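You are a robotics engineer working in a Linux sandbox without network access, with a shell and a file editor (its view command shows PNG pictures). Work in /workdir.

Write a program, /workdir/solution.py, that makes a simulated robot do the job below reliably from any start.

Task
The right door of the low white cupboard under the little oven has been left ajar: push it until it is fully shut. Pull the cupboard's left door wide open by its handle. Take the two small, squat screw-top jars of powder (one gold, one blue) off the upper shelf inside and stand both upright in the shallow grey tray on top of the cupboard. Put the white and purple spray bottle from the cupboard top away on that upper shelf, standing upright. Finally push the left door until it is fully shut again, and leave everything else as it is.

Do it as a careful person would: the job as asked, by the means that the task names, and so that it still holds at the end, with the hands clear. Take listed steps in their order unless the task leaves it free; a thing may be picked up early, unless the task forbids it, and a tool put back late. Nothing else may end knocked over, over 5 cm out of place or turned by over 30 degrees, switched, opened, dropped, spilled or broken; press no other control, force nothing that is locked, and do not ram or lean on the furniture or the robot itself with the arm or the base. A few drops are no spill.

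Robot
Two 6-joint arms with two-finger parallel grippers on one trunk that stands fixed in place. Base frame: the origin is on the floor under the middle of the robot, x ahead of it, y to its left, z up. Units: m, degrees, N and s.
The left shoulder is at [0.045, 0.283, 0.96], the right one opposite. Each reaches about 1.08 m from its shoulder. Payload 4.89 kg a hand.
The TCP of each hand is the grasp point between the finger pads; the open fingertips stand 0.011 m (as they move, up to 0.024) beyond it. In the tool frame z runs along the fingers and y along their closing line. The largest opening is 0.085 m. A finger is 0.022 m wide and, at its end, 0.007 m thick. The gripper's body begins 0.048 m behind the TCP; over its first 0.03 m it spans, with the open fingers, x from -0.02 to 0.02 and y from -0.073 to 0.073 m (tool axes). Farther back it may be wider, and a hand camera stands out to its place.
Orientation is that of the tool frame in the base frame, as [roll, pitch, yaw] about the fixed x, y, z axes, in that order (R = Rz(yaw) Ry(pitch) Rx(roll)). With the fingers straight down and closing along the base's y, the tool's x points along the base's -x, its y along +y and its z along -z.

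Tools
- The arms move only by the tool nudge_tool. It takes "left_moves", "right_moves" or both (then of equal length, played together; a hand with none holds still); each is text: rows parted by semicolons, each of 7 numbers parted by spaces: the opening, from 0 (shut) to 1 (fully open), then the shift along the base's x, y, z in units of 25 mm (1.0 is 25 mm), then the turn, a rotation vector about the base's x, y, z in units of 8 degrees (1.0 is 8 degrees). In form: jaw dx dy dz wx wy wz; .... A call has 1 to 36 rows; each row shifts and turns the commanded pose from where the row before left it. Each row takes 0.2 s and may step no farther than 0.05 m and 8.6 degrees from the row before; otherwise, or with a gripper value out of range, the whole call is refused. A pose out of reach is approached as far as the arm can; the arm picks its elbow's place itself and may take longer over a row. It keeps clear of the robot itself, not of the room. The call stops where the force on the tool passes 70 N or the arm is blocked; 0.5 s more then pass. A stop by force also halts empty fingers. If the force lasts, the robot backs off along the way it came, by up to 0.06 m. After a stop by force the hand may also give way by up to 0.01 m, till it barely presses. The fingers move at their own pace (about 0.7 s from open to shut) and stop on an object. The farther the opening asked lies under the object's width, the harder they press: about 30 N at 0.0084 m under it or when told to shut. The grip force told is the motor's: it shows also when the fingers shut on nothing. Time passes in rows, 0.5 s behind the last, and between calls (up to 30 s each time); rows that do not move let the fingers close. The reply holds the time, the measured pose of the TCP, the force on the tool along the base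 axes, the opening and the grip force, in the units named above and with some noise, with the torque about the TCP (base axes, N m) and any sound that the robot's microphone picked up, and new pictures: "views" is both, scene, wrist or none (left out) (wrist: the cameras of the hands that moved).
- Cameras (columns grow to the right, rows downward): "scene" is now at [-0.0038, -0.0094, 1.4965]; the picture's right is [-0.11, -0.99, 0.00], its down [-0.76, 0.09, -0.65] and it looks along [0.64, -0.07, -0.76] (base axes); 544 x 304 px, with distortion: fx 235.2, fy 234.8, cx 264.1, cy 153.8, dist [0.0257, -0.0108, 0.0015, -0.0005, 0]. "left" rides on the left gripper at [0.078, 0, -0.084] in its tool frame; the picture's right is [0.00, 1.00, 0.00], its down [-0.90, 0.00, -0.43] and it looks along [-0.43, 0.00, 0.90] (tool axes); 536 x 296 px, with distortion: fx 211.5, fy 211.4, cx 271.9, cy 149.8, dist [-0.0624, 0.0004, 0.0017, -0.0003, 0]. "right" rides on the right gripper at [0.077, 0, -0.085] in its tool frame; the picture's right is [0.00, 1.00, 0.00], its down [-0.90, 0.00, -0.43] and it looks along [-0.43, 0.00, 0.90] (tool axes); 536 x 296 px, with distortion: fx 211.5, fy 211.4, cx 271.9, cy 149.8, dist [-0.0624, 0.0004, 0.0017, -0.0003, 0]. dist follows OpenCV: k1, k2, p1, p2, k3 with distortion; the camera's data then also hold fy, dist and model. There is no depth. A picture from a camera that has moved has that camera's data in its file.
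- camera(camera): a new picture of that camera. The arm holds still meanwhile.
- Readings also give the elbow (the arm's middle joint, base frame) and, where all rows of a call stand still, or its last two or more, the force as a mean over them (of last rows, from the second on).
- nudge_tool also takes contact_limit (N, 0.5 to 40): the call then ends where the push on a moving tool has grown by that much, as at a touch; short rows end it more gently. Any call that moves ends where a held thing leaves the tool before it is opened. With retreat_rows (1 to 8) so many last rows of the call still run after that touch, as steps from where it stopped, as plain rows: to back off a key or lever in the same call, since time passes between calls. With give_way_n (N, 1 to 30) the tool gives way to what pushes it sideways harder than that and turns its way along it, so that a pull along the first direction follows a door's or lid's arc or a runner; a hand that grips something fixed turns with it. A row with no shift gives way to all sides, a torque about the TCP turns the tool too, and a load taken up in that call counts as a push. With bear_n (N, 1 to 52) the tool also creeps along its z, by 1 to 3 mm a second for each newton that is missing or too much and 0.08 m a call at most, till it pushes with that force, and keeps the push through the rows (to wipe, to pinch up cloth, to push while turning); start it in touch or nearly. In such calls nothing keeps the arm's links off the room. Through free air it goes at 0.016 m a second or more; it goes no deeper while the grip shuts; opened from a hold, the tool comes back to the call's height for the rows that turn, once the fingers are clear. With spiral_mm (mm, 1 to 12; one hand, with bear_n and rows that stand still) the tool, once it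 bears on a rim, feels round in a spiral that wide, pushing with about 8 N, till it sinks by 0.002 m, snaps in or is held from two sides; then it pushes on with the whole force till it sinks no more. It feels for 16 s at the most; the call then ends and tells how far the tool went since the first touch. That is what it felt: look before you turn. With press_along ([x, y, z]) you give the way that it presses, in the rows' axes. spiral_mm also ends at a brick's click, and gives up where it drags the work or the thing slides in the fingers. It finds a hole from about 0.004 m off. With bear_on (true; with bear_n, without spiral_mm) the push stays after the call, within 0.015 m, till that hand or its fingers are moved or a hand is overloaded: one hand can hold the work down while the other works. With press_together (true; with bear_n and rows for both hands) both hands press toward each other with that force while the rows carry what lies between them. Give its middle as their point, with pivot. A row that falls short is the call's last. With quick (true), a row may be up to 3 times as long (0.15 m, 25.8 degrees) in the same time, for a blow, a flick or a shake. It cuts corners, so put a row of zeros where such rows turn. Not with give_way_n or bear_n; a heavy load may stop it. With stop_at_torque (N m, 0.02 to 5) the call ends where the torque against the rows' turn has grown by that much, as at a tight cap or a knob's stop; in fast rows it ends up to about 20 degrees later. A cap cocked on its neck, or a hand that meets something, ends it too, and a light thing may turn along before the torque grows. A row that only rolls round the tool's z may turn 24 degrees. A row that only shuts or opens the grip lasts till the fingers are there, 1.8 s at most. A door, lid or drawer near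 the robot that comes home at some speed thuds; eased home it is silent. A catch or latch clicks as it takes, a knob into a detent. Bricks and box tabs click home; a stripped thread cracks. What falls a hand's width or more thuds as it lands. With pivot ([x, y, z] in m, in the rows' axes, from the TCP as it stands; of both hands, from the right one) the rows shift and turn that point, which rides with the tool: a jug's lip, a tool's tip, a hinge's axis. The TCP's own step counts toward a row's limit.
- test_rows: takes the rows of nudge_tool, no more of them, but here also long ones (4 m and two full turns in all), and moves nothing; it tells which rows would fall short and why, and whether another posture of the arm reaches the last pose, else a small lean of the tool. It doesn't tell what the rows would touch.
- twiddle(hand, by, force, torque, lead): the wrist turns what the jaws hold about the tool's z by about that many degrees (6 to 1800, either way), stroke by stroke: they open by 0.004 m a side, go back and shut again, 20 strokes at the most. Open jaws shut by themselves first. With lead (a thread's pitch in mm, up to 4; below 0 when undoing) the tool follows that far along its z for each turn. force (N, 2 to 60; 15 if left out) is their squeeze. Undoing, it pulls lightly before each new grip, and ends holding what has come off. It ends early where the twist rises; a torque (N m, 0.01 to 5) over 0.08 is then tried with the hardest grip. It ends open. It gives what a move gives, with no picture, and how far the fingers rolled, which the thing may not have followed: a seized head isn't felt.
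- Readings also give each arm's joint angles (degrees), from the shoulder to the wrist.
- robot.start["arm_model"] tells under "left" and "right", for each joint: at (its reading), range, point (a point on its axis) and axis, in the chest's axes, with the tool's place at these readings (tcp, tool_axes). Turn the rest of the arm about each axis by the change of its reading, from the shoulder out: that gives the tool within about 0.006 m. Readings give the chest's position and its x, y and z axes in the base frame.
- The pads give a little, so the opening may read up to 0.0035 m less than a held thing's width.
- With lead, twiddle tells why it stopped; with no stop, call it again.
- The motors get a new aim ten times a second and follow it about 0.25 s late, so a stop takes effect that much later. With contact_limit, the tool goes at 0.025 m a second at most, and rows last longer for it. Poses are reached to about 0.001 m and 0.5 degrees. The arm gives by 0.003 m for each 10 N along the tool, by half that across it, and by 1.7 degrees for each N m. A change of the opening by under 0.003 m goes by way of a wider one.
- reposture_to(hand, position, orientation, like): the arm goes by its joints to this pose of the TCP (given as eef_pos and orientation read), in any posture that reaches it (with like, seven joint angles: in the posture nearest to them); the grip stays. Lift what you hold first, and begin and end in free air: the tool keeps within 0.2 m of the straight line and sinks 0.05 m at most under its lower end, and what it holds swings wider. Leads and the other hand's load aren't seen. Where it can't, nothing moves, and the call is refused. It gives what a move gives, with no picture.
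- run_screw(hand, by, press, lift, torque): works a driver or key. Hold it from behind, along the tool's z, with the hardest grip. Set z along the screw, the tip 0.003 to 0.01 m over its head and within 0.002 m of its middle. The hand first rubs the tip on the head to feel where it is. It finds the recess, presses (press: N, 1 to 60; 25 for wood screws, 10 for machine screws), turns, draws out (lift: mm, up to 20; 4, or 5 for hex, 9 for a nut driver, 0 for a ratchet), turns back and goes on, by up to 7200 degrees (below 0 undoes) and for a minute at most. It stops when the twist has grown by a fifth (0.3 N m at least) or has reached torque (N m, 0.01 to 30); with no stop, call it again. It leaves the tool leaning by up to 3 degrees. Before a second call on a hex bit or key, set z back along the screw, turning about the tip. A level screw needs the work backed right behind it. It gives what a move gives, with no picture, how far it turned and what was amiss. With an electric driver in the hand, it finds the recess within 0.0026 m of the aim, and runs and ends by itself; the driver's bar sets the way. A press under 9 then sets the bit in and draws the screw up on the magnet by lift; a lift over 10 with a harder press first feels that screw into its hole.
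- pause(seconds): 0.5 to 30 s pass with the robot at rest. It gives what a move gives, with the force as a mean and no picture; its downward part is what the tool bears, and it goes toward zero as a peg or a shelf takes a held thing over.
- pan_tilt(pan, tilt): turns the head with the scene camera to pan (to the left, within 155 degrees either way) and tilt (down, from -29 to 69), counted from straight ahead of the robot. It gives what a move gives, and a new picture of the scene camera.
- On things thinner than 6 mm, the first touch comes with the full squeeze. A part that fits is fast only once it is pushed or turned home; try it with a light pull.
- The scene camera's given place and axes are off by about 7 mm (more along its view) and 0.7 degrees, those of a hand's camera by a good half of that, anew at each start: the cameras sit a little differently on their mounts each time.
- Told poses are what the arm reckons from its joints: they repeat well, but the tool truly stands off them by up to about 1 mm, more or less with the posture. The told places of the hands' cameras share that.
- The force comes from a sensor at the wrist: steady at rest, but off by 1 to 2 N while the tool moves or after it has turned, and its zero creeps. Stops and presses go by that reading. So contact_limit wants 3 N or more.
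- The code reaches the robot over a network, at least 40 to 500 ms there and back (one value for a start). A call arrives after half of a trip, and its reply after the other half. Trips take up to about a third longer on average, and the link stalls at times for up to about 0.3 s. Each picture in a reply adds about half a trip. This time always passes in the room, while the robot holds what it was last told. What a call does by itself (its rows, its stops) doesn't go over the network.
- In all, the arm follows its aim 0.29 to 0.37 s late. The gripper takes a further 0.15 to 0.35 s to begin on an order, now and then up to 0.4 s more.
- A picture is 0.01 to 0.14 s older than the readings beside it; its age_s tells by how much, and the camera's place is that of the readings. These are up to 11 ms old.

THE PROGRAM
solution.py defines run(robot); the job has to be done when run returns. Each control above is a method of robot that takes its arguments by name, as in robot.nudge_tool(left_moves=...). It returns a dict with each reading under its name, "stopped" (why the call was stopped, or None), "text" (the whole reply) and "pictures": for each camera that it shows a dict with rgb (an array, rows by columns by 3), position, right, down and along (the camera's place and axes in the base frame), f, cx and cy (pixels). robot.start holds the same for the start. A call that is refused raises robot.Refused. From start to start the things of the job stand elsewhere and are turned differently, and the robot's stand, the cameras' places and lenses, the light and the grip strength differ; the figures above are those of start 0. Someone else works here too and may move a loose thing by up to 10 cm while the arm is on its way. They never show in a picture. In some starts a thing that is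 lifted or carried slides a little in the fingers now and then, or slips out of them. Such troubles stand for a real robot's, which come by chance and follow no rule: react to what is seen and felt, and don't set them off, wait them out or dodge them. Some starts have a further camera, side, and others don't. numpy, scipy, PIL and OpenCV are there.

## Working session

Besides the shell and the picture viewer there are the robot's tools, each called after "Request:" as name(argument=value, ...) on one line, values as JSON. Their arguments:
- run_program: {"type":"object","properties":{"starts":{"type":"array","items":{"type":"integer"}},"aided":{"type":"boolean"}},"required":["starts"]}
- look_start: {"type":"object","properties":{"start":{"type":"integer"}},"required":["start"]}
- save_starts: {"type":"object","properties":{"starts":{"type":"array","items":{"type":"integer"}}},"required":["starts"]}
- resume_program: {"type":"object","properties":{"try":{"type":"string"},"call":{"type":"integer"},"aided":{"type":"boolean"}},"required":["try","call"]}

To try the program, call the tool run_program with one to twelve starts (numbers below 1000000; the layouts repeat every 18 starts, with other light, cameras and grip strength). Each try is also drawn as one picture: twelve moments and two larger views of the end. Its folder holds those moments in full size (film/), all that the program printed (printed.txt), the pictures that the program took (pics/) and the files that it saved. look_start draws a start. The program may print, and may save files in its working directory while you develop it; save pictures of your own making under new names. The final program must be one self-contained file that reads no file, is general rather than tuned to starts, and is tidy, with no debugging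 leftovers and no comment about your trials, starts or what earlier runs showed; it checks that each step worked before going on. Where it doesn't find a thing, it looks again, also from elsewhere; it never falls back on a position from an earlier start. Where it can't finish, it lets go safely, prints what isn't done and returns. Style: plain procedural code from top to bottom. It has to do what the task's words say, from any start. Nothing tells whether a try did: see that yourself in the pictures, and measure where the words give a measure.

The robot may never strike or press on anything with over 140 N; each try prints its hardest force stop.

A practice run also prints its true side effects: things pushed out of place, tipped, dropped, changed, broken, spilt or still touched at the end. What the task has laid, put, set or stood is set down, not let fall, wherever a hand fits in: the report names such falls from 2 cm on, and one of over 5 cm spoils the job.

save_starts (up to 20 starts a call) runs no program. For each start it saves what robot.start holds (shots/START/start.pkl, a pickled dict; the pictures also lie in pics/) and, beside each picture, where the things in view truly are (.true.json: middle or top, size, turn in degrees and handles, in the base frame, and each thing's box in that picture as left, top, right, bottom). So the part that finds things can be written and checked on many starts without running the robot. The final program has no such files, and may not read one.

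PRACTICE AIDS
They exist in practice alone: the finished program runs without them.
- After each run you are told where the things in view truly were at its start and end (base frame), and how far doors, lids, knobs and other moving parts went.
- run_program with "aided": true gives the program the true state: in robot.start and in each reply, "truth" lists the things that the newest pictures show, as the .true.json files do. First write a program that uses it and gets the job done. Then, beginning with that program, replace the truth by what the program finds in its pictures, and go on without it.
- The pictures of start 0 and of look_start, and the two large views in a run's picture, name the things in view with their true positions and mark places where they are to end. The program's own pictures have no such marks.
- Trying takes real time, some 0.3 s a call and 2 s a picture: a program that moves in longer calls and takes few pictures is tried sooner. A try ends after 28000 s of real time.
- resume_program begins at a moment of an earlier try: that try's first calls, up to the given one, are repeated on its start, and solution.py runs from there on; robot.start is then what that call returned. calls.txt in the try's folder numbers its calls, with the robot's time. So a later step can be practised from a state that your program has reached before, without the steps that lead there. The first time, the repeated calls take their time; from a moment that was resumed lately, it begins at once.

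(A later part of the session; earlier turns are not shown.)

```bash
cd /workdir; ls; cat /tmp/bash_jobs.1000/7effb2660ce7/rc 2>/dev/null; echo ---; cat /tmp/f1; echo ---; cat /tmp/f2; ps aux | grep fz.py | head
```

```text
__pycache__
build.sh
cache
cal.py
dv.py
ed.py
ev.py
fz.py
lint.py
mk.py
mont.py
pics
pv.py
runs
shots
solution.py
src
start0
t1.py
t10.py
t11.py
t12.py
t13.py
t14.py
t2.py
t3.py
t4.py
t5.py
t6.py
t7.py
t8.py
t9.py
tab.py
v
---
---
agent     4447  0.0  0.0   4320  2660 ?        S    05:08   0:00 grep fz.pycat: /tmp/f1: No such file or directory
cat: /tmp/f2: No such file or directory
```

```bash
cd /workdir; wc src/*.py; cat src/a_model.py src/b_motion.py
```

```text
  266  2082 13646 src/a_model.py
  232  1382 11449 src/b_motion.py
  186  1225 10000 src/c_pictures.py
  224  1710 12832 src/c_seeing.py
  128   913  7056 src/d_doors.py
  281  1859 14936 src/e_things.py
  121   514  4866 src/f_job.py
   16    41   731 src/z_drop.py
   58   146  3383 src/z_explore.py
   11    22   647 src/z_lay.py
   30    83  1191 src/z_log.py
 1553  9977 80737 total
"""Swap two jars in a cupboard for a spray bottle, and leave both its doors shut.

All places are in the room frame: its origin is on the floor under the middle of the shut doors' front,
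x runs into the cupboard, y to the left and z up. Lengths are in m and angles in radians unless named.
"""
import cv2
import numpy as np
from scipy import ndimage
from scipy.optimize import least_squares
from scipy.spatial.transform import Rotation, Slerp

DEG = np.pi / 180
UP = np.array([0.0, 0.0, 1.0])
SIDE = {"left": 1, "right": -1}
OTHER = {"left": "right", "right": "left"}

# The furniture, as boxes (x0, x1, y0, y1, z0, z1).
TOP_Z, SHELF_Z = 0.8, 0.449
FURNITURE = {
    "floor": (-4, 1, -1, 4, -1, 0),
    "back wall": (0.5, 1, -1, 4, 0, 3),
    "side wall": (-4, 1, -1, -0.7, 0, 3),
    "wall shelf": (0.3, 0.5, -0.5, 0.6, 1.22, 1.7),
    "top": (0.02, 0.5, -0.45, 0.45, 0.78, TOP_Z),
    "left side": (0.02, 0.5, 0.43, 0.45, 0, TOP_Z),
    "right side": (0.02, 0.5, -0.45, -0.43, 0, TOP_Z),
    "shelf": (0.025, 0.5, -0.43, 0.43, 0.43, SHELF_Z),
    "goggles": (0.03, 0.25, -0.43, -0.01, SHELF_Z, 0.53),
    "gloves": (0.25, 0.42, -0.43, 0.04, SHELF_Z, 0.47),
    "plinth": (0.02, 0.5, -0.45, 0.45, 0, 0.1),
    "oven": (0.12, 0.44, -0.43, 0.017, TOP_Z, 1.062),
    "oven door": (0.102, 0.12, -0.35, 0.006, 0.823, 1.058),
    "oven handle": (0.055, 0.11, -0.32, -0.02, 1.02, 1.055),
    "oven dials": (0.075, 0.11, -0.42, -0.36, 0.87, 1.02),
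    "plug": (0.44, 0.5, 0.0, 0.19, TOP_Z, 1.06),
    "desk": (-0.35, 0.45, 0.55, 2.4, 0.72, 0.75),
    "drawers": (-0.35, 0.45, 0.57, 1.15, 0, 0.72),
    "glue gun": (-0.33, 0.2, 0.58, 1.0, 0.75, 0.79),
    "desk things": (-0.3, 0.45, 0.98, 2.4, 0.75, 1.0),
    "degasser": (0.15, 0.5, 0.62, 0.96, 0.75, 1.11),
}
AIRY = ("wall shelf", "goggles", "gloves", "oven handle", "oven dials", "plug", "glue gun", "desk things", "degasser",
        "left handle", "right handle", "loose stuff", "unseen doors")
# What shows as wood (0), dark (1) or pale (2).
SURFACES = [(0, FURNITURE["floor"]), (2, FURNITURE["back wall"]), (2, FURNITURE["side wall"]), (2, FURNITURE["desk"]),
            (2, (0, 0.5, -0.45, 0.45, 0.05, TOP_Z)), (2, FURNITURE["oven"]), (1, FURNITURE["oven door"]),
            (1, (-0.3, 0.3, 0.62, 1.05, 0, 0.68)), (1, (0.17, 0.45, 0.64, 0.94, 0.75, 1.1))]
# Straight edges: both ends, the way to the paler side (none for a dark joint), the side that they show from,
# and the doors that have to be shut for it.
EDGES = [
    ((0.018, 0.02, TOP_Z), (0.018, 0.43, TOP_Z), (0, 0, 0), (0, 0, 1), ["left"]),
    ((0.018, -0.02, TOP_Z), (0.018, -0.43, TOP_Z), (0, 0, 0), (0, 0, 1), ["right"]),
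    ((0, 0, 0.1), (0, 0, 0.78), (0, 0, 0), (-1, 0, 0), ["left", "right"]),
    ((0, 0.03, 0.084), (0, 0.43, 0.084), (0, 0, 1), (-1, 0, 0), ["left"]),
    ((0, -0.03, 0.084), (0, -0.43, 0.084), (0, 0, 1), (-1, 0, 0), ["right"]),
    ((0, 0.448, 0.1), (0, 0.448, 0.78), (0, -1, 0), (0, -1, 0), ["left"]),
    ((0.03, 0.45, TOP_Z), (0.48, 0.45, TOP_Z), (0, -1, 0), (0, -1, 0), []),
    ((-0.33, 0.55, 0.75), (0.43, 0.55, 0.75), (0, 1, 0), (0, 0, 1), []),
    ((-0.352, 0.57, 0.734), (-0.352, 1.2, 0.734), (1, 0, 0), (0, 0, 1), []),
    ((0.104, -0.01, 0.823), (0.104, -0.33, 0.823), (0, 0, -1), (-1, 0, 0), []),
    ((0.115, -0.01, 1.057), (0.115, -0.33, 1.057), (1, 0, 0), (0, 0, 1), []),
    ((0.116, 0.005, 0.84), (0.116, 0.005, 1.045), (1, 0, 0), (0.2, 1, 0), []),
    ((0.104, 0.005, 0.84), (0.104, 0.005, 1.045), (0, 1, 0), (0, -1, 0), []),
    ((0.104, -0.35, 0.84), (0.104, -0.35, 1.045), (0, -1, 0), (0, 1, 0), []),
]
HINGE_Y, DOOR_WIDTH, DOOR_THICK, DOOR_LOW, DOOR_HIGH = 0.4485, 0.447, 0.018, 0.083, 0.798
WIDE_OPEN = 78 * DEG
HANDLE_ALONG, HANDLE_OUT, HANDLE_Z, HANDLE_HALF, HANDLE_RADIUS = 0.402, 0.038, 0.67, 0.08, 0.006

# The loose things. A hold is the height of the grasp over the foot, a pitch how far the fingers then dip.
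TRAY_LENGTH, TRAY_WIDTH, TRAY_HEIGHT, TRAY_FLOOR = 0.18, 0.11, 0.022, 0.002
# Points across a wall of the tray, in mm: outward, toward the camera and up.
TRAY_PROBES = [(-4, 18, 1), (-4, 7, 1), (-4, 1.5, 4), (-3, 2, 10), (-2, 2.5, 16), (-1.5, 0, 21), (-1.5, -3.5, 21),
               (-1.5, -9, 21)]
KINDS = {
    "jar": {"radius": 0.021, "height": 0.0465, "cap": (0.0202, 0.0305, 0.046), "hold": 0.029,
            "pitches": (30, 34, 39, 45, 54, 64, 75), "best pitch": 45},
    "bottle": {"radius": 0.022, "height": 0.162, "cap": (0.0123, 0.12, 0.139), "hold": 0.064,
               "pitches": (4, 12, 20, 26, 32, 40), "best pitch": 16},
}
BOTTLE_NECK = 0.122
# Where things are looked for: an area (x0, x1, y0, y1, z), and the aim, distance and dip of a hand camera.
SEARCH_AREAS = [((0.025, 0.48, -0.05, 0.445, TOP_Z), (0.2, 0.24, 0.83), 0.42, 55),
                ((0.02, 0.45, -0.05, 0.42, SHELF_Z), (0.12, 0.2, 0.47), 0.3, 38)]

# The arms.
SHOULDER = np.array([0.06, 0.42, 0.96])
UPPER_ARM, FOREARM, WRIST_OFFSET, WRIST_LINK, TOOL_LENGTH = 0.425, 0.392, 0.134, 0.1, 0.242
JOINT_LOW = np.array([-165, -60, 7, -62, -164, -172]) * DEG
JOINT_HIGH = np.array([165, 109, 160, 269, 164, 172]) * DEG
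LEAST_WRIST_BEND = 15 * DEG
RAISED = np.array([0, -25, 70, 45, 90, 0]) * DEG
GIVE = 0.00015  # m for each N across the tool
FULL_OPENING, READY_JAWS, RELEASE_JAWS, HELD_JAWS, HANDLE_JAWS, LOOSE_JAWS = 0.085, 0.075, 0.06, 0.043, 0.04, 0.024
APPROACH, LIFT = 0.08, 0.06
TRUNK = {"beam": (-0.13, 0.17, -0.55, 0.55, 0.75, 0.8), "post": (-0.1, 0.1, -0.1, 0.1, 0, 0.8),
         "head": (-0.15, 0.04, -0.08, 0.08, 0.8, 1.58)}

# The cameras, and how far each may sit off its told pose: three shifts and three turns.
HEAD_Z = 1.5
HAND_CAMERA, CLEAR_SIGHT = np.array([0.078, 0, -0.084]), np.array([-0.26, 0, 0.966])
MOUNT_PLAY = {name: share * np.array([0.004, 0.004, 0.011, 0.4 * DEG, 0.4 * DEG, 0.4 * DEG])
              for name, share in (("scene", 1), ("left", 0.6), ("right", 0.6))}


class Failed(Exception):
    """A step could not be done."""


# ---------------------------------------------------------------- geometry

def turn_z(angle):
    c, s = np.cos(angle), np.sin(angle)
    o = np.zeros_like(c)
    return np.stack([np.stack([c, -s, o], -1), np.stack([s, c, o], -1), np.stack([o, o, o + 1], -1)], -2)


def vec(x, y, z):
    return np.stack(np.broadcast_arrays(x, y, z), -1).astype(float)


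def dot(a, b):
    return np.sum(a * b, -1)


def norm(a):
    return np.linalg.norm(a, axis=-1)


def unit(a):
    return a / (norm(a)[..., None] + 1e-12)


def wrap(angle):
    return (angle + np.pi) % (2 * np.pi) - np.pi


def combinations(*axes):
    return np.stack(np.meshgrid(*axes, indexing="ij"), -1).reshape(-1, len(axes))


def hand_axes(yaw, pitch, flip):
    """Tool axes for fingers that head along yaw, dip by pitch and close level; flip 1 has the camera on top."""
    yaw, pitch, flip = np.broadcast_arrays(yaw, pitch, flip)
    z = vec(np.cos(yaw) * np.cos(pitch), np.sin(yaw) * np.cos(pitch), -np.sin(pitch))
    y = vec(np.sin(yaw) * flip, -np.cos(yaw) * flip, 0)
    return np.stack([np.cross(y, z), y, z], -1)


def door_point(door, angle, along, out, z):
    """The point so far along a door from its hinge and so far out of its front, with the door open by angle."""
    s, c = np.sin(angle), np.cos(angle)
    return vec(-along * s - out * c, SIDE[door] * (HINGE_Y - along * c + out * s), z)


def box(limits, origin=(0, 0), yaw=0.0, rounding=0.0):
    """A box as (centre, half sizes, yaw, radius of its upright edges), from its limits in a moved frame."""
    limits = np.reshape(limits, (3, 2))
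    centre = turn_z(yaw) @ limits.mean(1) + [origin[0], origin[1], 0]
    return np.r_[centre, abs(limits[:, 1] - limits[:, 0]) / 2, yaw, rounding]


def door_boxes(door, angle):
    s = SIDE[door]
    leaf = (0, DOOR_THICK, 0, -s * DOOR_WIDTH, DOOR_LOW, DOOR_HIGH)
    handle = (-HANDLE_OUT - HANDLE_RADIUS, 0, -s * HANDLE_ALONG - HANDLE_RADIUS, -s * HANDLE_ALONG + HANDLE_RADIUS,
              HANDLE_Z - HANDLE_HALF, HANDLE_Z + HANDLE_HALF)
    return {door + " door": box(leaf, (0, s * HINGE_Y), -s * angle),
            door + " handle": box(handle, (0, s * HINGE_Y), -s * angle)}


def box_distance(points, b):
    def beyond(u, v):
        return np.sqrt(np.maximum(u, 0) ** 2 + np.maximum(v, 0) ** 2) + np.minimum(np.maximum(u, v), 0)

    x, y, z = points[..., 0] - b[0], points[..., 1] - b[1], points[..., 2] - b[2]
    if b[6]:
        x, y = x * np.cos(b[6]) + y * np.sin(b[6]), y * np.cos(b[6]) - x * np.sin(b[6])
    return beyond(beyond(abs(x) - b[3] + b[7], abs(y) - b[4] + b[7]) - b[7], abs(z) - b[5])


# ---------------------------------------------------------------- the arms

def shoulder(world, hand):
    x, y, yaw = world["stand"]
    return turn_z(yaw) @ (SHOULDER * [1, SIDE[hand], 1]) + [x, y, 0]


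def link_axes(world, hand, q):
    """Directions of the wrist's offset, upper arm, forearm and wrist link, and the tool's x, y and z."""
    s = SIDE[hand]
    heading = world["stand"][2] - s * q[..., 0]
    ahead, aside = vec(np.cos(heading), np.sin(heading), 0), s * vec(np.sin(heading), -np.cos(heading), 0)
    wrist = q[..., 1:2] + q[..., 2:3] - q[..., 3:4] + np.pi / 2
    upper, fore, link, across = (ahead * np.sin(a) + UP * np.cos(a)
                                 for a in (q[..., 1:2], q[..., 1:2] + q[..., 2:3], wrist, wrist + np.pi / 2))
    z = aside * np.cos(q[..., 4:5]) + across * np.sin(q[..., 4:5])
    x = s * np.cross(z, link) * np.sin(q[..., 5:6]) - link * np.cos(q[..., 5:6])
    return np.stack([aside, upper, fore, link, x, np.cross(z, x), z], -2)


def tool_pose(world, hand, q):
    axes = link_axes(world, hand, q)
    lengths = np.array([WRIST_OFFSET, UPPER_ARM, FOREARM, WRIST_LINK, 0, 0, TOOL_LENGTH])
    return shoulder(world, hand) + lengths @ axes, np.swapaxes(axes[..., 4:, :], -1, -2)


def joints_for(world, hand, place, axes, branch):
    """Joint angles for tool poses, with the wrist bent to one side (branch 1) or the other (-1).

    Poses out of reach give angles outside the joints' ranges.
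    """
    s = SIDE[hand]
    x, z = axes[..., 0], axes[..., 2]
    centre = place - TOOL_LENGTH * z - shoulder(world, hand)
    radius = np.maximum(norm(centre[..., :2]), WRIST_OFFSET)
    heading = np.arctan2(centre[..., 1], centre[..., 0]) + s * np.arcsin(WRIST_OFFSET / radius)
    ahead, aside = vec(np.cos(heading), np.sin(heading), 0), s * vec(np.sin(heading), -np.cos(heading), 0)
    wrist = np.arctan2(-branch * z[..., 2], branch * dot(z, ahead))
    link = ahead * np.sin(wrist)[..., None] + UP * np.cos(wrist)[..., None]
    out, high = dot(centre, ahead) - WRIST_LINK * np.sin(wrist), centre[..., 2] - WRIST_LINK * np.cos(wrist)
    bend = (out ** 2 + high ** 2 - UPPER_ARM ** 2 - FOREARM ** 2) / (2 * UPPER_ARM * FOREARM)
    elbow = np.arccos(np.clip(bend, -1, 1))
    lift = np.arctan2(out, high) - np.arctan2(FOREARM * np.sin(elbow), UPPER_ARM + FOREARM * np.cos(elbow))
    middle = (JOINT_LOW[3] + JOINT_HIGH[3]) / 2
    return np.stack([wrap(s * (world["stand"][2] - heading)), wrap(lift), elbow,
                     wrap(lift + elbow + np.pi / 2 - wrist - middle) + middle,
                     branch * np.arccos(np.clip(dot(z, aside), -1, 1)),
                     np.arctan2(s * dot(x, np.cross(z, link)), -dot(x, link))], -1)


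def joint_room(q):
    """How far a posture is from the joints' limits and from singular postures; below 0 it is barred."""
    wrist = q[..., 1] + q[..., 2] - q[..., 3] + np.pi / 2
    out = UPPER_ARM * np.sin(q[..., 1]) + FOREARM * np.sin(q[..., 1] + q[..., 2]) + WRIST_LINK * np.sin(wrist)
    return np.min([(q - JOINT_LOW).min(-1), (JOINT_HIGH - q).min(-1), 4 * (out - 0.08),
                   abs(q[..., 4]) - LEAST_WRIST_BEND], 0)


def body_balls(width, load=()):
    """Balls that cover an arm and its load: their weights on the link axes, radii and part names."""
    balls = [([0.138, t, 0, 0, 0, 0, 0], 0.078, "upper") for t in np.linspace(0, 0.36, 7)]
    balls += [([t, UPPER_ARM, 0, 0, 0, 0, 0], 0.078, "upper") for t in (0.02, 0.085, 0.15)]
    balls += [([0.007, UPPER_ARM, t, 0, 0, 0, 0], 0.066, "fore") for t in np.linspace(0.06, FOREARM, 9)]
    balls += [([t, UPPER_ARM, FOREARM, 0, 0, 0, 0], 0.047, "wrist") for t in (0.056, 0.092)]
    balls += [([WRIST_OFFSET, UPPER_ARM, FOREARM, t, 0, 0, 0], 0.047, "wrist") for t in (-0.023, 0.018, 0.059)]
    half = width / 2
    reach = np.sqrt(0.0575 ** 2 - (half - 0.0055) ** 2) - 0.044
    tool = [(0, 0, z, 0.047, "wrist") for z in (-0.265, -0.225, -0.185)]
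    tool += [(0, 0, -0.145, 0.047, "palm"), (0, 0, -0.11, 0.046, "palm"), (0.05, 0, -0.115, 0.02, "palm"),
             (-0.036, 0, -0.115, 0.028, "palm"), (0.083, 0, -0.095, 0.027, "palm")]
    for s in (1, -1):
        tool += [(0, s * 0.022, -0.08, 0.025, "palm"), (0, s * (0.046 + 0.2 * half), 1.5 * reach - 0.083, 0.018, "palm"),
                 (0, s * (0.032 + 0.6 * half), reach - 0.058, 0.017, "palm"),
                 (0, s * (0.012 + 0.55 * half), reach - 0.058, 0.021, "finger")]
        for t in (1, -1):
            tool += [(t * 0.008, s * (half + 0.004), reach + 0.008, 0.0048, "tip"),
                     (t * 0.007, s * (half + 0.004), reach - 0.004, 0.006, "tip"),
                     (t * 0.005, s * (half + 0.008), reach - 0.018, 0.009, "finger"),
                     (t * 0.009, s * (half + 0.010), reach - 0.033, 0.011, "finger"),
                     (t * 0.004, s * (half + 0.023), reach - 0.039, 0.011, "finger")]
    tool += [(*ball, "load") for ball in load]
    balls += [([WRIST_OFFSET, UPPER_ARM, FOREARM, WRIST_LINK, x, y, TOOL_LENGTH + z], r, part)
              for x, y, z, r, part in tool]
    return tuple(np.array(column) for column in zip(*balls))


def arm_balls(world, hand):
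    """Centres and radii of the balls that cover an arm as it stands."""
    weights, radii, _ = body_balls(opening(world, hand), world["load"][hand])
    return shoulder(world, hand) + weights @ link_axes(world, hand, joints(world, hand)), radii


def clearance(world, hand, q, width, load=(), touch=(), things=None):
    """Least gap of each posture to the room and the robot, but for the (part, thing) pairs in touch."""
    weights, radii, parts = body_balls(width, load)
    stand = world["stand"]
    things = dict(world["things"] if things is None else things)
    things.update({name: box(limits, stand, stand[2]) for name, limits in TRUNK.items()})
    other, other_radii = arm_balls(world, OTHER[hand])
    other = np.vstack([other[other_radii > 0.01]] + [shoulder(world, h) - UP * z for h in SIDE for z in (0, 0.1)])
    other_radii = np.r_[other_radii[other_radii > 0.01] + 0.03, [0.09] * 4]
    arm = np.isin(parts, ["upper", "fore"])
    inner, outer = np.nonzero(arm[:, None] & ~arm & ((parts[:, None] == "upper") | (parts != "wrist")) & (radii > 0.01))
    flat = q.reshape(-1, 6)
    gaps = np.full(len(flat), -1.0)
    usable = np.nonzero(joint_room(flat) > -2.5 * DEG)[0]
    for first in range(0, len(usable), 400):
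        rows = usable[first:first + 400]
        centres = (shoulder(world, hand) + weights @ link_axes(world, hand, flat[rows])).astype(np.float32)
        gap = (norm(centres[:, inner] - centres[:, outer]) - radii[inner] - radii[outer]).min(1) + 0.02
        ends = centres[:, ~arm]
        apart = np.sqrt(np.maximum(dot(ends, ends)[..., None] - 2 * ends @ other.T + dot(other, other), 0))
        gap = np.minimum(gap, (apart - radii[~arm, None] - other_radii).min((1, 2)))
        limbs = norm(centres[:, arm, None] - other[:-4]) - radii[arm, None] - other_radii[:-4]
        gap = np.minimum(gap, limbs.min((1, 2)))
        for name, thing in things.items():
            counted = np.ones(len(parts), bool)
            for part, touched in touch:
                counted &= (parts != part) | (touched != name)
            gap = np.minimum(gap, (box_distance(centres, thing.astype(np.float32)) - radii)[:, counted].min(1))
        gaps[rows] = gap
    return gaps.reshape(q.shape[:-1])


def reachable(q):
    """Whether each run of postures (along the last axis but one) is within limits and free of jumps."""
    return (joint_room(q).min(-1) > 0) & (abs(np.diff(q, axis=-2)).max((-1, -2), initial=0) < 50 * DEG)


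# ---------------------------------------------------------------- readings and moves

def joints(world, hand):
    return np.delete(world["reply"][hand + "_joint angles"], 2) * DEG


def opening(world, hand):
    return float(np.clip(world["reply"][hand + "_gripper_width"], 0, FULL_OPENING))


def force(world, hand):
    return turn_z(world["stand"][2]) @ world["reply"][hand + "_ft_force"]


def pose(world, hand):
    x, y, yaw = world["stand"]
    axes = Rotation.from_euler("xyz", world["reply"][hand + "_orientation"], degrees=True).as_matrix()
    return turn_z(yaw) @ world["reply"][hand + "_eef_pos"] + [x, y, 0], turn_z(yaw) @ axes


def send_rows(world, hand, steps, **options):
    """Play rows of (shift, rotation vector) in the room's axes; tell why the call stopped, or None."""
    to_base = turn_z(-world["stand"][2])
    jaw = world["jaw"][hand] / FULL_OPENING
    rows = [np.r_[jaw, to_base @ step[:3] / 0.025, to_base @ step[3:] / (8 * DEG)] for step in steps]
    text = "; ".join(" ".join(f"{value:.4f}" for value in row) for row in rows)
    world["reply"] = world["robot"].nudge_tool(**{hand + "_moves": text}, **options)
    return world["reply"]["stopped"]


def set_jaws(world, hand, width):
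    if width != world["jaw"][hand] or width > opening(world, hand) + 0.003:
        world["jaw"][hand] = width
        send_rows(world, hand, np.zeros((4, 6)))


def follow(world, hand, places, axes, pace=1.0, origin=None, **options):
    """Take the tool through the poses, easing in and out; tell why it stopped early, or None.

    The steps count from origin, or else from the pose that the tool is measured at.
    """
    here, here_axes = origin or pose(world, hand)
    places = np.vstack([here, places])
    turns = Rotation.from_matrix(np.concatenate([[here_axes], np.broadcast_to(axes, (len(places) - 1, 3, 3))]))
    q = joints_for(world, hand, places, turns.as_matrix(), np.sign(joints(world, hand)[4]))
    effort = np.max([norm(np.diff(places, axis=0)) / 0.045, (turns[1:] * turns[:-1].inv()).magnitude() / (8 * DEG),
                     abs(wrap(np.diff(q, axis=0))).max(1) / (9 * DEG)], 0) / pace
    marks = np.r_[0, np.cumsum(effort + 1e-6)]
    between = Slerp(marks, turns)
    cuts = np.linspace(0, marks[-1], int(marks[-1] / 32) + 2)
    for begin, end in zip(cuts, cuts[1:]):
        count = int(np.ceil(end - begin)) + 3
        ramp = np.minimum(np.minimum(np.arange(1, count + 1), np.arange(count, 0, -1)), 4)
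        at = np.minimum(begin + (end - begin) * np.r_[0, np.cumsum(ramp)] / ramp.sum(), marks[-1])
        shifts = np.diff([np.interp(at, marks, column) for column in places.T]).T
        rolls = (between(at[1:]) * between(at[:-1]).inv()).as_rotvec()
        stopped = send_rows(world, hand, np.hstack([shifts, rolls]), **options)
        if stopped:
            return stopped
    return None


def shift_tool(world, hand, shift, pace=0.4, **options):
    place, axes = pose(world, hand)
    return follow(world, hand, line(place, place + shift), axes, pace, **options)


# ---------------------------------------------------------------- finding a way

def line(a, b, step=0.015):
    return np.linspace(a, b, int(norm(b - a) / step) + 2)


def find_way(start, goal, low, high, gaps_of, rng):
    """A short way between two states, by two random trees; it keeps a wide berth but near its ends."""
    end_gaps = np.r_[gaps_of(start[None]), gaps_of(goal[None])] - 0.002
    for berth in (0.04, 0.025, 0.012):
        def free_part(a, b):
            states = line(a, b)
            wanted = np.minimum(berth, (end_gaps + berth * 4 * norm(states[:, None] - [start, goal])).min(1))
            blocked = np.nonzero(gaps_of(states) < wanted)[0]
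            return (states[max(blocked[0] - 2, 0)], False) if len(blocked) else (b, True)

        if free_part(start, goal)[1]:
            return line(start, goal)
        trees, way = ([[start]], [[goal]]), None
        for sprout in range(700):
            aim = rng.uniform(low, high)
            aim += rng.uniform() * ((start, goal)[sprout % 2] - aim)
            for tree in trees[::-1] if sprout % 2 else trees:
                branch = tree[np.argmin(norm(np.array([b[-1] for b in tree]) - aim))]
                aim, joined = free_part(branch[-1], aim)
                tree.append(branch + [aim])
            if joined:
                way = trees[0][-1] + trees[1][-1][-2::-1]
                break
        if way is None:
            continue
        way = np.vstack([line(a, b)[:-1] for a, b in zip(way, way[1:])] + [goal])
        for _ in range(120):
            i, j = np.sort(np.clip(rng.integers(-8, len(way) + 8, 2), 0, len(way) - 1))
            if j - i > 2 and free_part(way[i], way[j])[1]:
                way = np.vstack([way[:i], line(way[i], way[j]), way[j + 1:]])
        return way
    raise Failed("the arm finds no free way")


def flip_wrist(world, hand, goal):
    """Bend the wrist over to its other side, in free air on the way to a posture."""
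    start, rng = joints(world, hand), world["rng"]
    options = start + rng.uniform(0, 1, (600, 1)) * (goal - start) + rng.normal(0, 0.4, (600, 6)) * rng.uniform(0, 1, (600, 1))
    options = np.repeat(options[:, None], 2, 1)
    options[..., 4] = np.sign([start[4], goal[4]]) * 20 * DEG
    gap = clearance(world, hand, options, opening(world, hand)).min(1)
    detour = norm(options[:, 0] - start) + norm(options[:, 1] - goal)
    before, after = options[np.argmax(np.minimum(gap, 0.08) - 0.01 * detour - (joint_room(options).min(1) < 0.05))]
    travel(world, hand, before)
    place, axes = tool_pose({"stand": np.zeros(3)}, hand, after)
    world["reply"] = world["robot"].reposture_to(
        hand=hand, position=place.tolist(), like=np.insert(after / DEG, 2, 0).tolist(),
        orientation=Rotation.from_matrix(axes).as_euler("xyz", degrees=True).tolist())
    if abs(joints(world, hand) - after).max() > 6 * DEG:
        raise Failed(f"the {hand} wrist did not bend over")


def go_along(world, hand, postures):
    stopped = follow(world, hand, *tool_pose(world, hand, postures[1:]), 0.6 if world["load"][hand] else 1.0)
    if stopped or abs(joints(world, hand) - postures[-1]).max() > 10 * DEG:
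        raise Failed(f"the {hand} arm did not arrive ({stopped})")


def travel(world, hand, goal):
    """Take an arm to a posture, round whatever is in the way."""
    if abs(joints(world, hand) - goal).max() < 0.5 * DEG:
        return
    if goal[4] * joints(world, hand)[4] < 0:
        flip_wrist(world, hand, goal)
    scale = np.array([0.8, 0.8, 0.6, 0.3, 0.25, 0.1])
    low, high = JOINT_LOW.copy(), JOINT_HIGH.copy()
    (low if goal[4] > 0 else high)[4] = np.sign(goal[4]) * LEAST_WRIST_BEND

    def gaps_of(states):
        return clearance(world, hand, states / scale, opening(world, hand), world["load"][hand])

    way = find_way(joints(world, hand) * scale, goal * scale, low * scale, high * scale, gaps_of, world["rng"])
    go_along(world, hand, way / scale)


def carry(world, hand, goal):
    """Take a held thing to a posture, turning it only about the vertical."""
    start = joints(world, hand)
    (here, here_axes), (there, there_axes) = tool_pose(world, hand, start), tool_pose(world, hand, goal)
    lever = 0.25

    def postures(states):
        return joints_for(world, hand, states[:, :3], turn_z(states[:, 3] / lever) @ there_axes, np.sign(start[4]))

    def gaps_of(states):
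        q = postures(states)
        jumps = np.r_[False, abs(np.diff(q, axis=0)).max(1, initial=0) > 25 * DEG]
        return np.where(jumps, -1, clearance(world, hand, q, opening(world, hand), world["load"][hand]))

    turn = Rotation.from_matrix(here_axes @ there_axes.T).as_rotvec()[2]
    way = find_way(np.r_[here, turn * lever], np.r_[there, 0], np.array([-0.5, -0.4, 0.45, -2 * lever]),
                   np.array([0.4, 0.8, 1.3, 2 * lever]), gaps_of, world["rng"])
    go_along(world, hand, postures(way))


def park(world, hand):
    """Raise an arm out of the other's way and out of the head's view of the cupboard."""
    if hand not in world["rest"]:
        options = RAISED + combinations(np.arange(-60, 31, 10), [0, -15]) * DEG @ [[1, 0, 0, 0, 0, 0], [0, 1, 0, 1, 0, 0]]
        weights, radii, _ = body_balls(FULL_OPENING)
        marks = combinations([-0.3, 0, 0.2, 0.4], [-0.3, 0, 0.15, 0.3, 0.45], [0.45, 0.9])
        sight = np.linspace(np.r_[world["stand"][:2], HEAD_Z], marks, 20)
        centres = shoulder(world, hand) + weights @ link_axes(world, hand, options)
        aside = (norm(centres[:, :, None, None] - sight) - radii[:, None, None]).min((1, 2))
        gap = clearance(world, hand, options, FULL_OPENING)
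        score = np.clip(aside, 0, 0.06).mean(1) + 10 * np.minimum(gap, 0.05) - 0.002 * norm(options - RAISED)
        world["rest"][hand] = options[np.argmax(score - (joint_room(options) < 0))]
    travel(world, hand, world["rest"][hand])


def park_both(world):
    for hand in SIDE:
        park(world, hand)
```

```bash
cd /workdir; cat /tmp/bash_jobs.1000/7effb2660ce7/stdout; cat /tmp/bash_jobs.1000/7effb2660ce7/stderr; cat fz.py; cat src/d_doors.py src/f_job.py
```

```text
src/c_pictures.py:57:    x, y, z = np.moveaxis((points - place) @ axes, -1, 0)
src/c_pictures.py:75:    for axis in range(3):
src/c_pictures.py:76:        middle, half = -origin[axis] / rays[..., axis], b[3 + axis] / abs(rays[..., axis])
"""offline fuzz of job logic: kinematic robot, true-state vision, things moved by up to 10 cm"""
from dv import *
import dv,time,sys,traceback
G=lib();globals().update(G);G['peek']=lambda *a:None
JARS={0:(.042,.16),1:(.05,.16),10:(.046,.16),11:(.044,.16),12:(.08,.183),13:(.108,.16),14:(.08,.186),15:(.08,.2),16:(.08,.21),17:(.08,.227)}
class Fake:
    class Refused(Exception): pass
    def __init__(s,w,true): s.w=w;s.true=true;s.q={h:RAISED.copy() for h in SIDE};s.o=dict.fromkeys(SIDE,.085);s.held={};s.n=0;s.hits=[]
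    def reply(s,st=None):
        r={'stopped':st};s.n+=1
        for h in SIDE:
            p,A=tool_pose({'stand':np.zeros(3)},h,s.q[h]);r.update({h+'_eef_pos':p,h+'_orientation':Rotation.from_matrix(A).as_euler('xyz',degrees=True),h+'_joint angles':np.insert(s.q[h]/DEG,2,0),h+'_gripper_width':s.o[h],h+'_ft_force':np.zeros(3)})
        return r
    def pause(s,seconds): return s.reply()
    def reposture_to(s,hand,like,**k): s.q[hand]=np.delete(like,2)*DEG;return s.reply()
    def nudge_tool(s,contact_limit=None,**k):
        (h,t),=k.items();h=h[:-6];B={'stand':np.zeros(3)};p,A=tool_pose(B,h,s.q[h]);rows=np.array([r.split() for r in t.split(';')],float)
        assert len(rows)<=36 and norm(rows[:,1:4]).max()<2 and norm(rows[:,4:]).max()<8.6/8
        for r in rows:
            p=p+r[1:4]*.025;A=Rotation.from_rotvec(r[4:]*8*DEG).as_matrix()@A;s.q[h]=joints_for(B,h,p,A,np.sign(s.q[h][4]));P,R=tool_pose(s.w,h,s.q[h])
            if h in s.held:
                it,e=s.held[h];it['foot']=P+R@e
                for z in(.8,.449):
                    if contact_limit and z-.02<it['foot'][2]<z+.001: it['foot'][2]=z;return s.reply('touch')
            W,rad,parts=body_balls(s.o[h]);c=shoulder(s.w,h)+W@link_axes(s.w,h,s.q[h])
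            for it in s.true:
                if (h not in s.held or it is not s.held[h][0]) and norm(P-it['foot']-UP*KINDS[it['kind']]['hold'])>.035 and (box_distance(c,item_box(it))-rad).min()<-.002 and it['kind'] not in s.hits: s.hits.append(it['kind'])
        if r[0]>0: s.held.pop(h,0)
        elif h not in s.held:
            for it in s.true:
                if norm(P-it['foot']-UP*KINDS[it['kind']]['hold'])<.032: s.held[h]=it,(it['foot']-P)@R
        s.o[h]=.042 if h in s.held else r[0]*.085;return s.reply()
def one(seed):
    s=seed%18;rng=np.random.default_rng(seed);T=truth(s);st=dv.stand(s);R=lambda c:turn_z(st[2])@c+[st[0],st[1],0]
    w={'stand':st,'things':{n:box(l) for n,l in FURNITURE.items()},'angle':{},'load':{'left':(),'right':()},'rng':np.random.default_rng(0),'rest':{},'items':[],'grip':None,'jaw':dict.fromkeys(SIDE,.085)}
    note_door(w,'left',(90 if s==12 else 94)*DEG);note_door(w,'right',0.);jx,jy=JARS.get(s,(.06,.17));which=seed//18%5
    while 1:
        tray=np.r_[R(T['drying tray']['centre'])[:2],T['drying tray']['yaw']*DEG+st[2]]
        true=[{'kind':'jar','foot':np.array([jx,y,.449])} for y in(jy,jy+.1)]+[{'kind':'bottle','foot':np.r_[R(T['mould release spray']['centre'])[:2],.8]}]
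        a=rng.uniform(0,7);d=rng.uniform(.04,.1)*np.array([np.cos(a),np.sin(a)]);m=([i['foot'] for i in true]+[tray,np.array([.2,.2])])[which];m[:2]+=d
        K=combinations([-.09,0,.09],[-.055,0,.055],[0])@turn_z(tray[2]).T+np.r_[tray[:2],.9]
        if .045<m[0]<.42 and .045<m[1]<.41 and norm(true[0]['foot']-true[1]['foot'])>.05 and tray_distance({'tray':tray},true[2]['foot'])>.027 and box_distance(K,w['things']['oven']).min()>-.002 and K[:,0].max()<.5: break
    rob=w['robot']=Fake(w,true);w['reply']=rob.reply();msg=[]
    def spot(w,v,kind,area,enough,others=()):
        for it in true:
            f=it['foot']
            if it['kind']==kind and abs(f[2]-area[4])<.01 and area[0]<f[0]<area[1] and area[2]<f[1]<area[3] and all(norm(f-o['foot'])>.035 for o in others): return {'kind':kind,'foot':f+np.r_[rng.normal(0,.002,2),0]}
    G.update(look=lambda *a:{1:1},head_look=lambda *a:{1:1},door_angle=lambda *a:None,spot_item=spot,spot_tray=lambda *a,**k:tray+rng.normal(0,.001,3),hidden=lambda *a:False,cap_scores=lambda w,v,k,f:np.zeros(len(f)),
             still_there=lambda w,v,it:any(norm(t['foot']-it['foot'])<.014 for t in true),print=lambda *a:msg.append(str(a[-1])))
    t=time.time()
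    try: ok=attempt(w,stand_jars_in_tray) and attempt(w,stow_bottle)
    except Exception: ok=traceback.format_exc()[-330:]
    if ok is not True or msg or rob.hits: print(seed,f'L{s}','JKBT-'[which],m[:2].round(2),ok,*sorted(set(msg)),*rob.hits,f'{time.time()-t:.0f}s',flush=True)
    return w,true
if __name__=='__main__':
    for seed in eval(sys.argv[1]): one(seed)

# ---------------------------------------------------------------- the doors

def note_door(world, door, angle):
    world["angle"][door] = angle
    world["things"].update(door_boxes(door, angle))


def swing_poses(door, swing, angle):
    """Tool poses on a door at the given angles. The hand's slant to the door changes evenly through a swing."""
    share = np.clip((angle - swing["from"]) / (swing["to"] - swing["from"]), 0, 1)
    slant = swing["slant"] + share * swing["slant change"]
    axes = hand_axes(slant - SIDE[door] * angle, swing["pitch"] + share * swing["pitch change"], swing["flip"])
    if swing["pull"]:
        return door_point(door, angle, HANDLE_ALONG, HANDLE_OUT, swing["z"]) - 0.003 * axes[..., 2], axes
    inward = vec(np.cos(angle), -SIDE[door] * np.sin(angle), 0)
    corner = 0.011 * abs(dot(axes[..., 0], inward)) + 0.007 * abs(dot(axes[..., 1], inward))
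    return door_point(door, angle, swing["along"], corner, swing["z"]) - 0.024 * axes[..., 2], axes


def off_door(door, swing, angle):
    """The shift that takes the hand clear of the door at an end of a swing."""
    away = -0.06 * swing_poses(door, swing, angle)[1][..., 2]
    return away if swing["pull"] else away - 0.03 * vec(np.cos(angle), -SIDE[door] * np.sin(angle), 0)


def draw_swings(rng, pull, count=15000):
    """Random ways to hold a handle or to touch a door, each with how much it is liked."""
    def draw(low, high):
        return rng.uniform(low, high, (count, 1))

    on_top = pull & (draw(0, 1) < 0.2)
    steepest = np.where(on_top, 100, 60 if pull else 88) * DEG
    slant, pitch = draw(-65, 65) * DEG * ~on_top, draw(0, 1) * steepest
    slant_change = (draw(-72, 72) * DEG - slant) * draw(0, 1) ** 0.5 * ~on_top
    pitch_change = (draw(0, 1) * steepest - pitch) * (draw(0, 1) < 0.4)
    along = draw(0.25, 0.42)
    if pull:
        z = np.where(on_top, HANDLE_Z + 0.063, HANDLE_Z + draw(-0.02, 0.03))
        liking = -0.008 * abs(slant_change) - 0.02 * abs(pitch_change) - 0.005 * slant ** 2
    else:
        z = draw(0.6, 0.775)
        liking = 0.05 * along - 0.008 * (slant + slant_change) ** 2 - 0.005 * (pitch + pitch_change) ** 2
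    return {"slant": slant, "slant change": slant_change, "pitch": pitch, "pitch change": pitch_change, "along": along,
            "z": z, "flip": np.sign(draw(-1, 1)), "branch": np.sign(draw(-1, 1))}, liking[:, 0]


def plan_swing(world, door, goal, pull):
    """Choose the hand, and its hold or touch, for moving a door from where it stands to the goal angle."""
    start = world["angle"][door]
    angles = np.r_[start, np.linspace(start, goal, int(abs(goal - start) / (6 * DEG)) + 2), goal]
    touch = [("tip", door + " handle"), ("finger", door + " handle")] if pull else [("tip", door + " door")]
    best, best_score = None, -np.inf
    for hand in SIDE:
        options, score = draw_swings(world["rng"], pull)
        swing = {"hand": hand, "pull": pull, "from": start, "to": goal, **options}
        places, axes = swing_poses(door, swing, angles)
        places[:, [0, -1]] += off_door(door, swing, np.array([start, goal]))
        q = joints_for(world, hand, places, axes, swing["branch"])
        score += (0.08 * np.minimum(joint_room(q).min(1), 0.15) - 0.002 * abs(np.diff(q, axis=1)).max(2).sum(1)
                  - 0.002 * (swing["branch"][:, 0] * joints(world, hand)[4] < 0))
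        kept = np.nonzero(reachable(q))[0]
        gap = np.full(len(kept), 0.02)
        for step, angle in sorted(enumerate(angles), key=lambda pair: -pair[1]):
            things = {**world["things"], **door_boxes(door, angle)}
            near = {name: things.pop(name) for name in (door + " door", door + " handle")}
            width = (HANDLE_JAWS if angle == start else LOOSE_JAWS if angle == goal else 2 * HANDLE_RADIUS) * pull
            gap = np.minimum(gap, clearance(world, hand, q[kept, step], width, things=things) - 0.005)
            kept, gap = kept[gap > 0], gap[gap > 0]
            gap = np.minimum(gap, 4 * clearance(world, hand, q[kept, step], width, touch=touch, things=near))
            kept, gap = kept[gap > 0], gap[gap > 0]
        if len(kept) and (score[kept] + gap).max() > best_score:
            pick = np.argmax(score[kept] + gap)
            best_score = score[kept[pick]] + gap[pick]
            best = {**swing, **{name: values[kept[pick], 0] for name, values in options.items()}, "gap": gap[pick]}
    return best


def reach_door(world, door, swing, width):
    """Bring the hand in front of the place where its swing begins."""
    hand = swing["hand"]
    place, axes = swing_poses(door, swing, swing["from"])
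    park(world, OTHER[hand])
    set_jaws(world, hand, width)
    travel(world, hand, joints_for(world, hand, place + off_door(door, swing, swing["from"]), axes, swing["branch"]))
    return place, axes


def push_door(world, door):
    """Push a door home with the shut fingertips, and feel that it stands against the cupboard."""
    swing = plan_swing(world, door, 0.0, False) or plan_swing(world, door, world["angle"][door] / 2, False)
    if swing is None:
        raise Failed(f"no hand can push the {door} door")
    hand, goal = swing["hand"], swing["to"]
    reach_door(world, door, swing, 0)
    last_bit = min(goal + 3 * DEG, swing["from"])
    stopped = follow(world, hand, *swing_poses(door, swing, np.linspace(swing["from"], last_bit, 40)), 0.2, contact_limit=15)
    if not stopped and goal == 0:
        stopped = follow(world, hand, *swing_poses(door, swing, np.linspace(last_bit, -2 * DEG, 6)), 0.05, contact_limit=8)
    angles = np.arange(-2, 110, 0.1) * DEG
    angle = angles[np.argmin(norm(swing_poses(door, swing, angles)[0] - pose(world, hand)[0]))]
    shut = bool(stopped) and angle < 1.2 * DEG
    note_door(world, door, 0.0 if shut else max(angle, 0.0))
    shift_tool(world, hand, off_door(door, swing, angle))
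    return shut


def pull_door(world, door, swing):
    """Take a door by its handle and draw it along its arc, yielding to what pushes the hand off the arc."""
    hand = swing["hand"]
    place, axes = reach_door(world, door, swing, HANDLE_JAWS)
    held = not follow(world, hand, [place], axes, 0.3, contact_limit=8)
    if held:
        set_jaws(world, hand, 0)
    angle = swing["from"]
    while held and angle < swing["to"]:
        angles = np.linspace(angle, min(angle + (15 if angle > swing["from"] else 5) * DEG, swing["to"]), 6)
        places, axes = swing_poses(door, swing, angles)
        push, along_arc = force(world, hand), vec(np.cos(angle), -SIDE[door] * np.sin(angle), 0)
        give = GIVE * (push - along_arc * dot(push, along_arc))
        held = HANDLE_RADIUS < opening(world, hand) < 3 * HANDLE_RADIUS
        held = held and not follow(world, hand, places[1:] + give, axes[1:], 0.3, (places[0], axes[0]))
        angle = angles[-1] if held else angle
    shift_tool(world, hand, GIVE * force(world, hand))
    set_jaws(world, hand, max(LOOSE_JAWS, opening(world, hand)))
    note_door(world, door, angle)
    shift_tool(world, hand, off_door(door, swing, angle), 0.25)



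# ---------------------------------------------------------------- the job

def shut_door(world, door):
    """Push a door shut, feel that it is home and see that it stays so."""
    if world["angle"][door] > 0 and not push_door(world, door):
        raise Failed(f"the {door} door is not home yet")
    view = overview(world)
    if world["angle"][door] > 0:
        raise Failed(f"the {door} door has come open again")
    fit_stand(world, view)


def open_left_door(world):
    take_stock(world, jars=0)
    if world["angle"]["left"] < WIDE_OPEN:
        for goal in (94, 90, 87, 84, 81):
            if swing := plan_swing(world, "left", goal * DEG, True):
                break
        else:
            raise Failed("no hand can pull the left door")
        pull_door(world, "left", swing)
        overview(world)
    if world["angle"]["left"] < WIDE_OPEN:
        raise Failed("the left door is not wide open yet")


def jars_to_move(world):
    return [item for item in world["items"] if item["kind"] == "jar" and tray_distance(world, item["foot"]) > -0.018]


def the_bottle(world):
    return next(item for item in world["items"] if item["kind"] == "bottle")


def stand_jars_in_tray(world):
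    for _ in range(8):
        take_stock(world)
        jars, bottle = jars_to_move(world), the_bottle(world)
        if not jars:
            return
        jar, more = min(jars, key=lambda item: item["foot"][1]), len(jars) > 1
        grip = plan_grip(world, jar, tray_spots(world), more)
        cleared = dict(world)
        forget(cleared, bottle)
        note_loose_things(cleared)
        better = plan_grip(cleared, jar, tray_spots(cleared), more)
        if better and (grip is None or grip["score"] < better["score"] - 0.012):
            spots = aside_spots(cleared, better)
            if aside := plan_grip(world, bottle, spots):
                take(world, bottle, aside)
                put_on(world, spots)
                continue
        if grip is None:
            raise Failed("no hand can take the jar to the tray")
        take(world, jar, grip)
        put_in_tray(world, more)
    raise Failed("the jars do not stay in the tray")


def stow_bottle(world):
    for _ in range(5):
        stand_jars_in_tray(world)
        bottle = the_bottle(world)
        if abs(bottle["foot"][2] - SHELF_Z) < 0.01 and bottle["foot"][0] > 0.05:
            return
        spots = shelf_spots(world)
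        grip = plan_grip(world, bottle, spots)
        for short in np.arange(0, 0.032, 0.002):
            if grip is None:
                spots = near_spots(world)
                grip = plan_grip(world, bottle, spots, short=short)
        if grip is None:
            raise Failed("no hand can take the bottle")
        take(world, bottle, grip)
        put_on(world, spots)
    raise Failed("the bottle does not stay on the shelf")


def let_go(world):
    """Empty the hands and take them clear after trouble: what is still held is set down on a free spot."""
    world["reply"] = world["robot"].pause(seconds=0.5)
    if holding(world):
        put_on(world, np.vstack([near_spots(world), shelf_spots(world)]))
    world["load"], world["grip"] = dict.fromkeys(SIDE, ()), None
    for hand in SIDE:
        set_jaws(world, hand, max(world["jaw"][hand], LOOSE_JAWS))
    if world["rest"]:
        overview(world)


def attempt(world, step, *arguments):
    """Do a step, starting it afresh after trouble; tell whether it is done."""
    for _ in range(3):
        try:
            step(world, *arguments)
            return True
        except (Failed, world["robot"].Refused) as trouble:
            print("Trouble:", trouble)
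        try:
            let_go(world)
        except (Failed, world["robot"].Refused) as trouble:
            print("Trouble:", trouble)
    return False


def run(robot):
    world = {"robot": robot, "reply": robot.start, "rng": np.random.default_rng(0), "stand": np.zeros(3), "views": [],
             "mount": {camera: np.zeros(6) for camera in MOUNT_PLAY}, "rest": {}, "angle": {}, "items": [], "grip": None,
             "load": dict.fromkeys(SIDE, ()), "jaw": dict.fromkeys(SIDE, FULL_OPENING),
             "things": {name: box(limits) for name, limits in FURNITURE.items()}}
    world["things"]["loose stuff"] = box((0.02, 0.45, 0.05, 0.45, TOP_Z, TOP_Z + KINDS["bottle"]["height"]))
    steps = [("find the cupboard", find_cupboard), ("shut the right door", shut_door, "right"),
             ("open the left door", open_left_door), ("stand both jars in the tray", stand_jars_in_tray),
             ("put the bottle on the shelf", stow_bottle), ("shut the left door", shut_door, "left")]
    for index, (_, step, *arguments) in enumerate(steps):
        if not attempt(world, step, *arguments):
            print("Not done:", "; ".join(name for name, *_ in steps[index:]))
            return
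    print("Done.")
```

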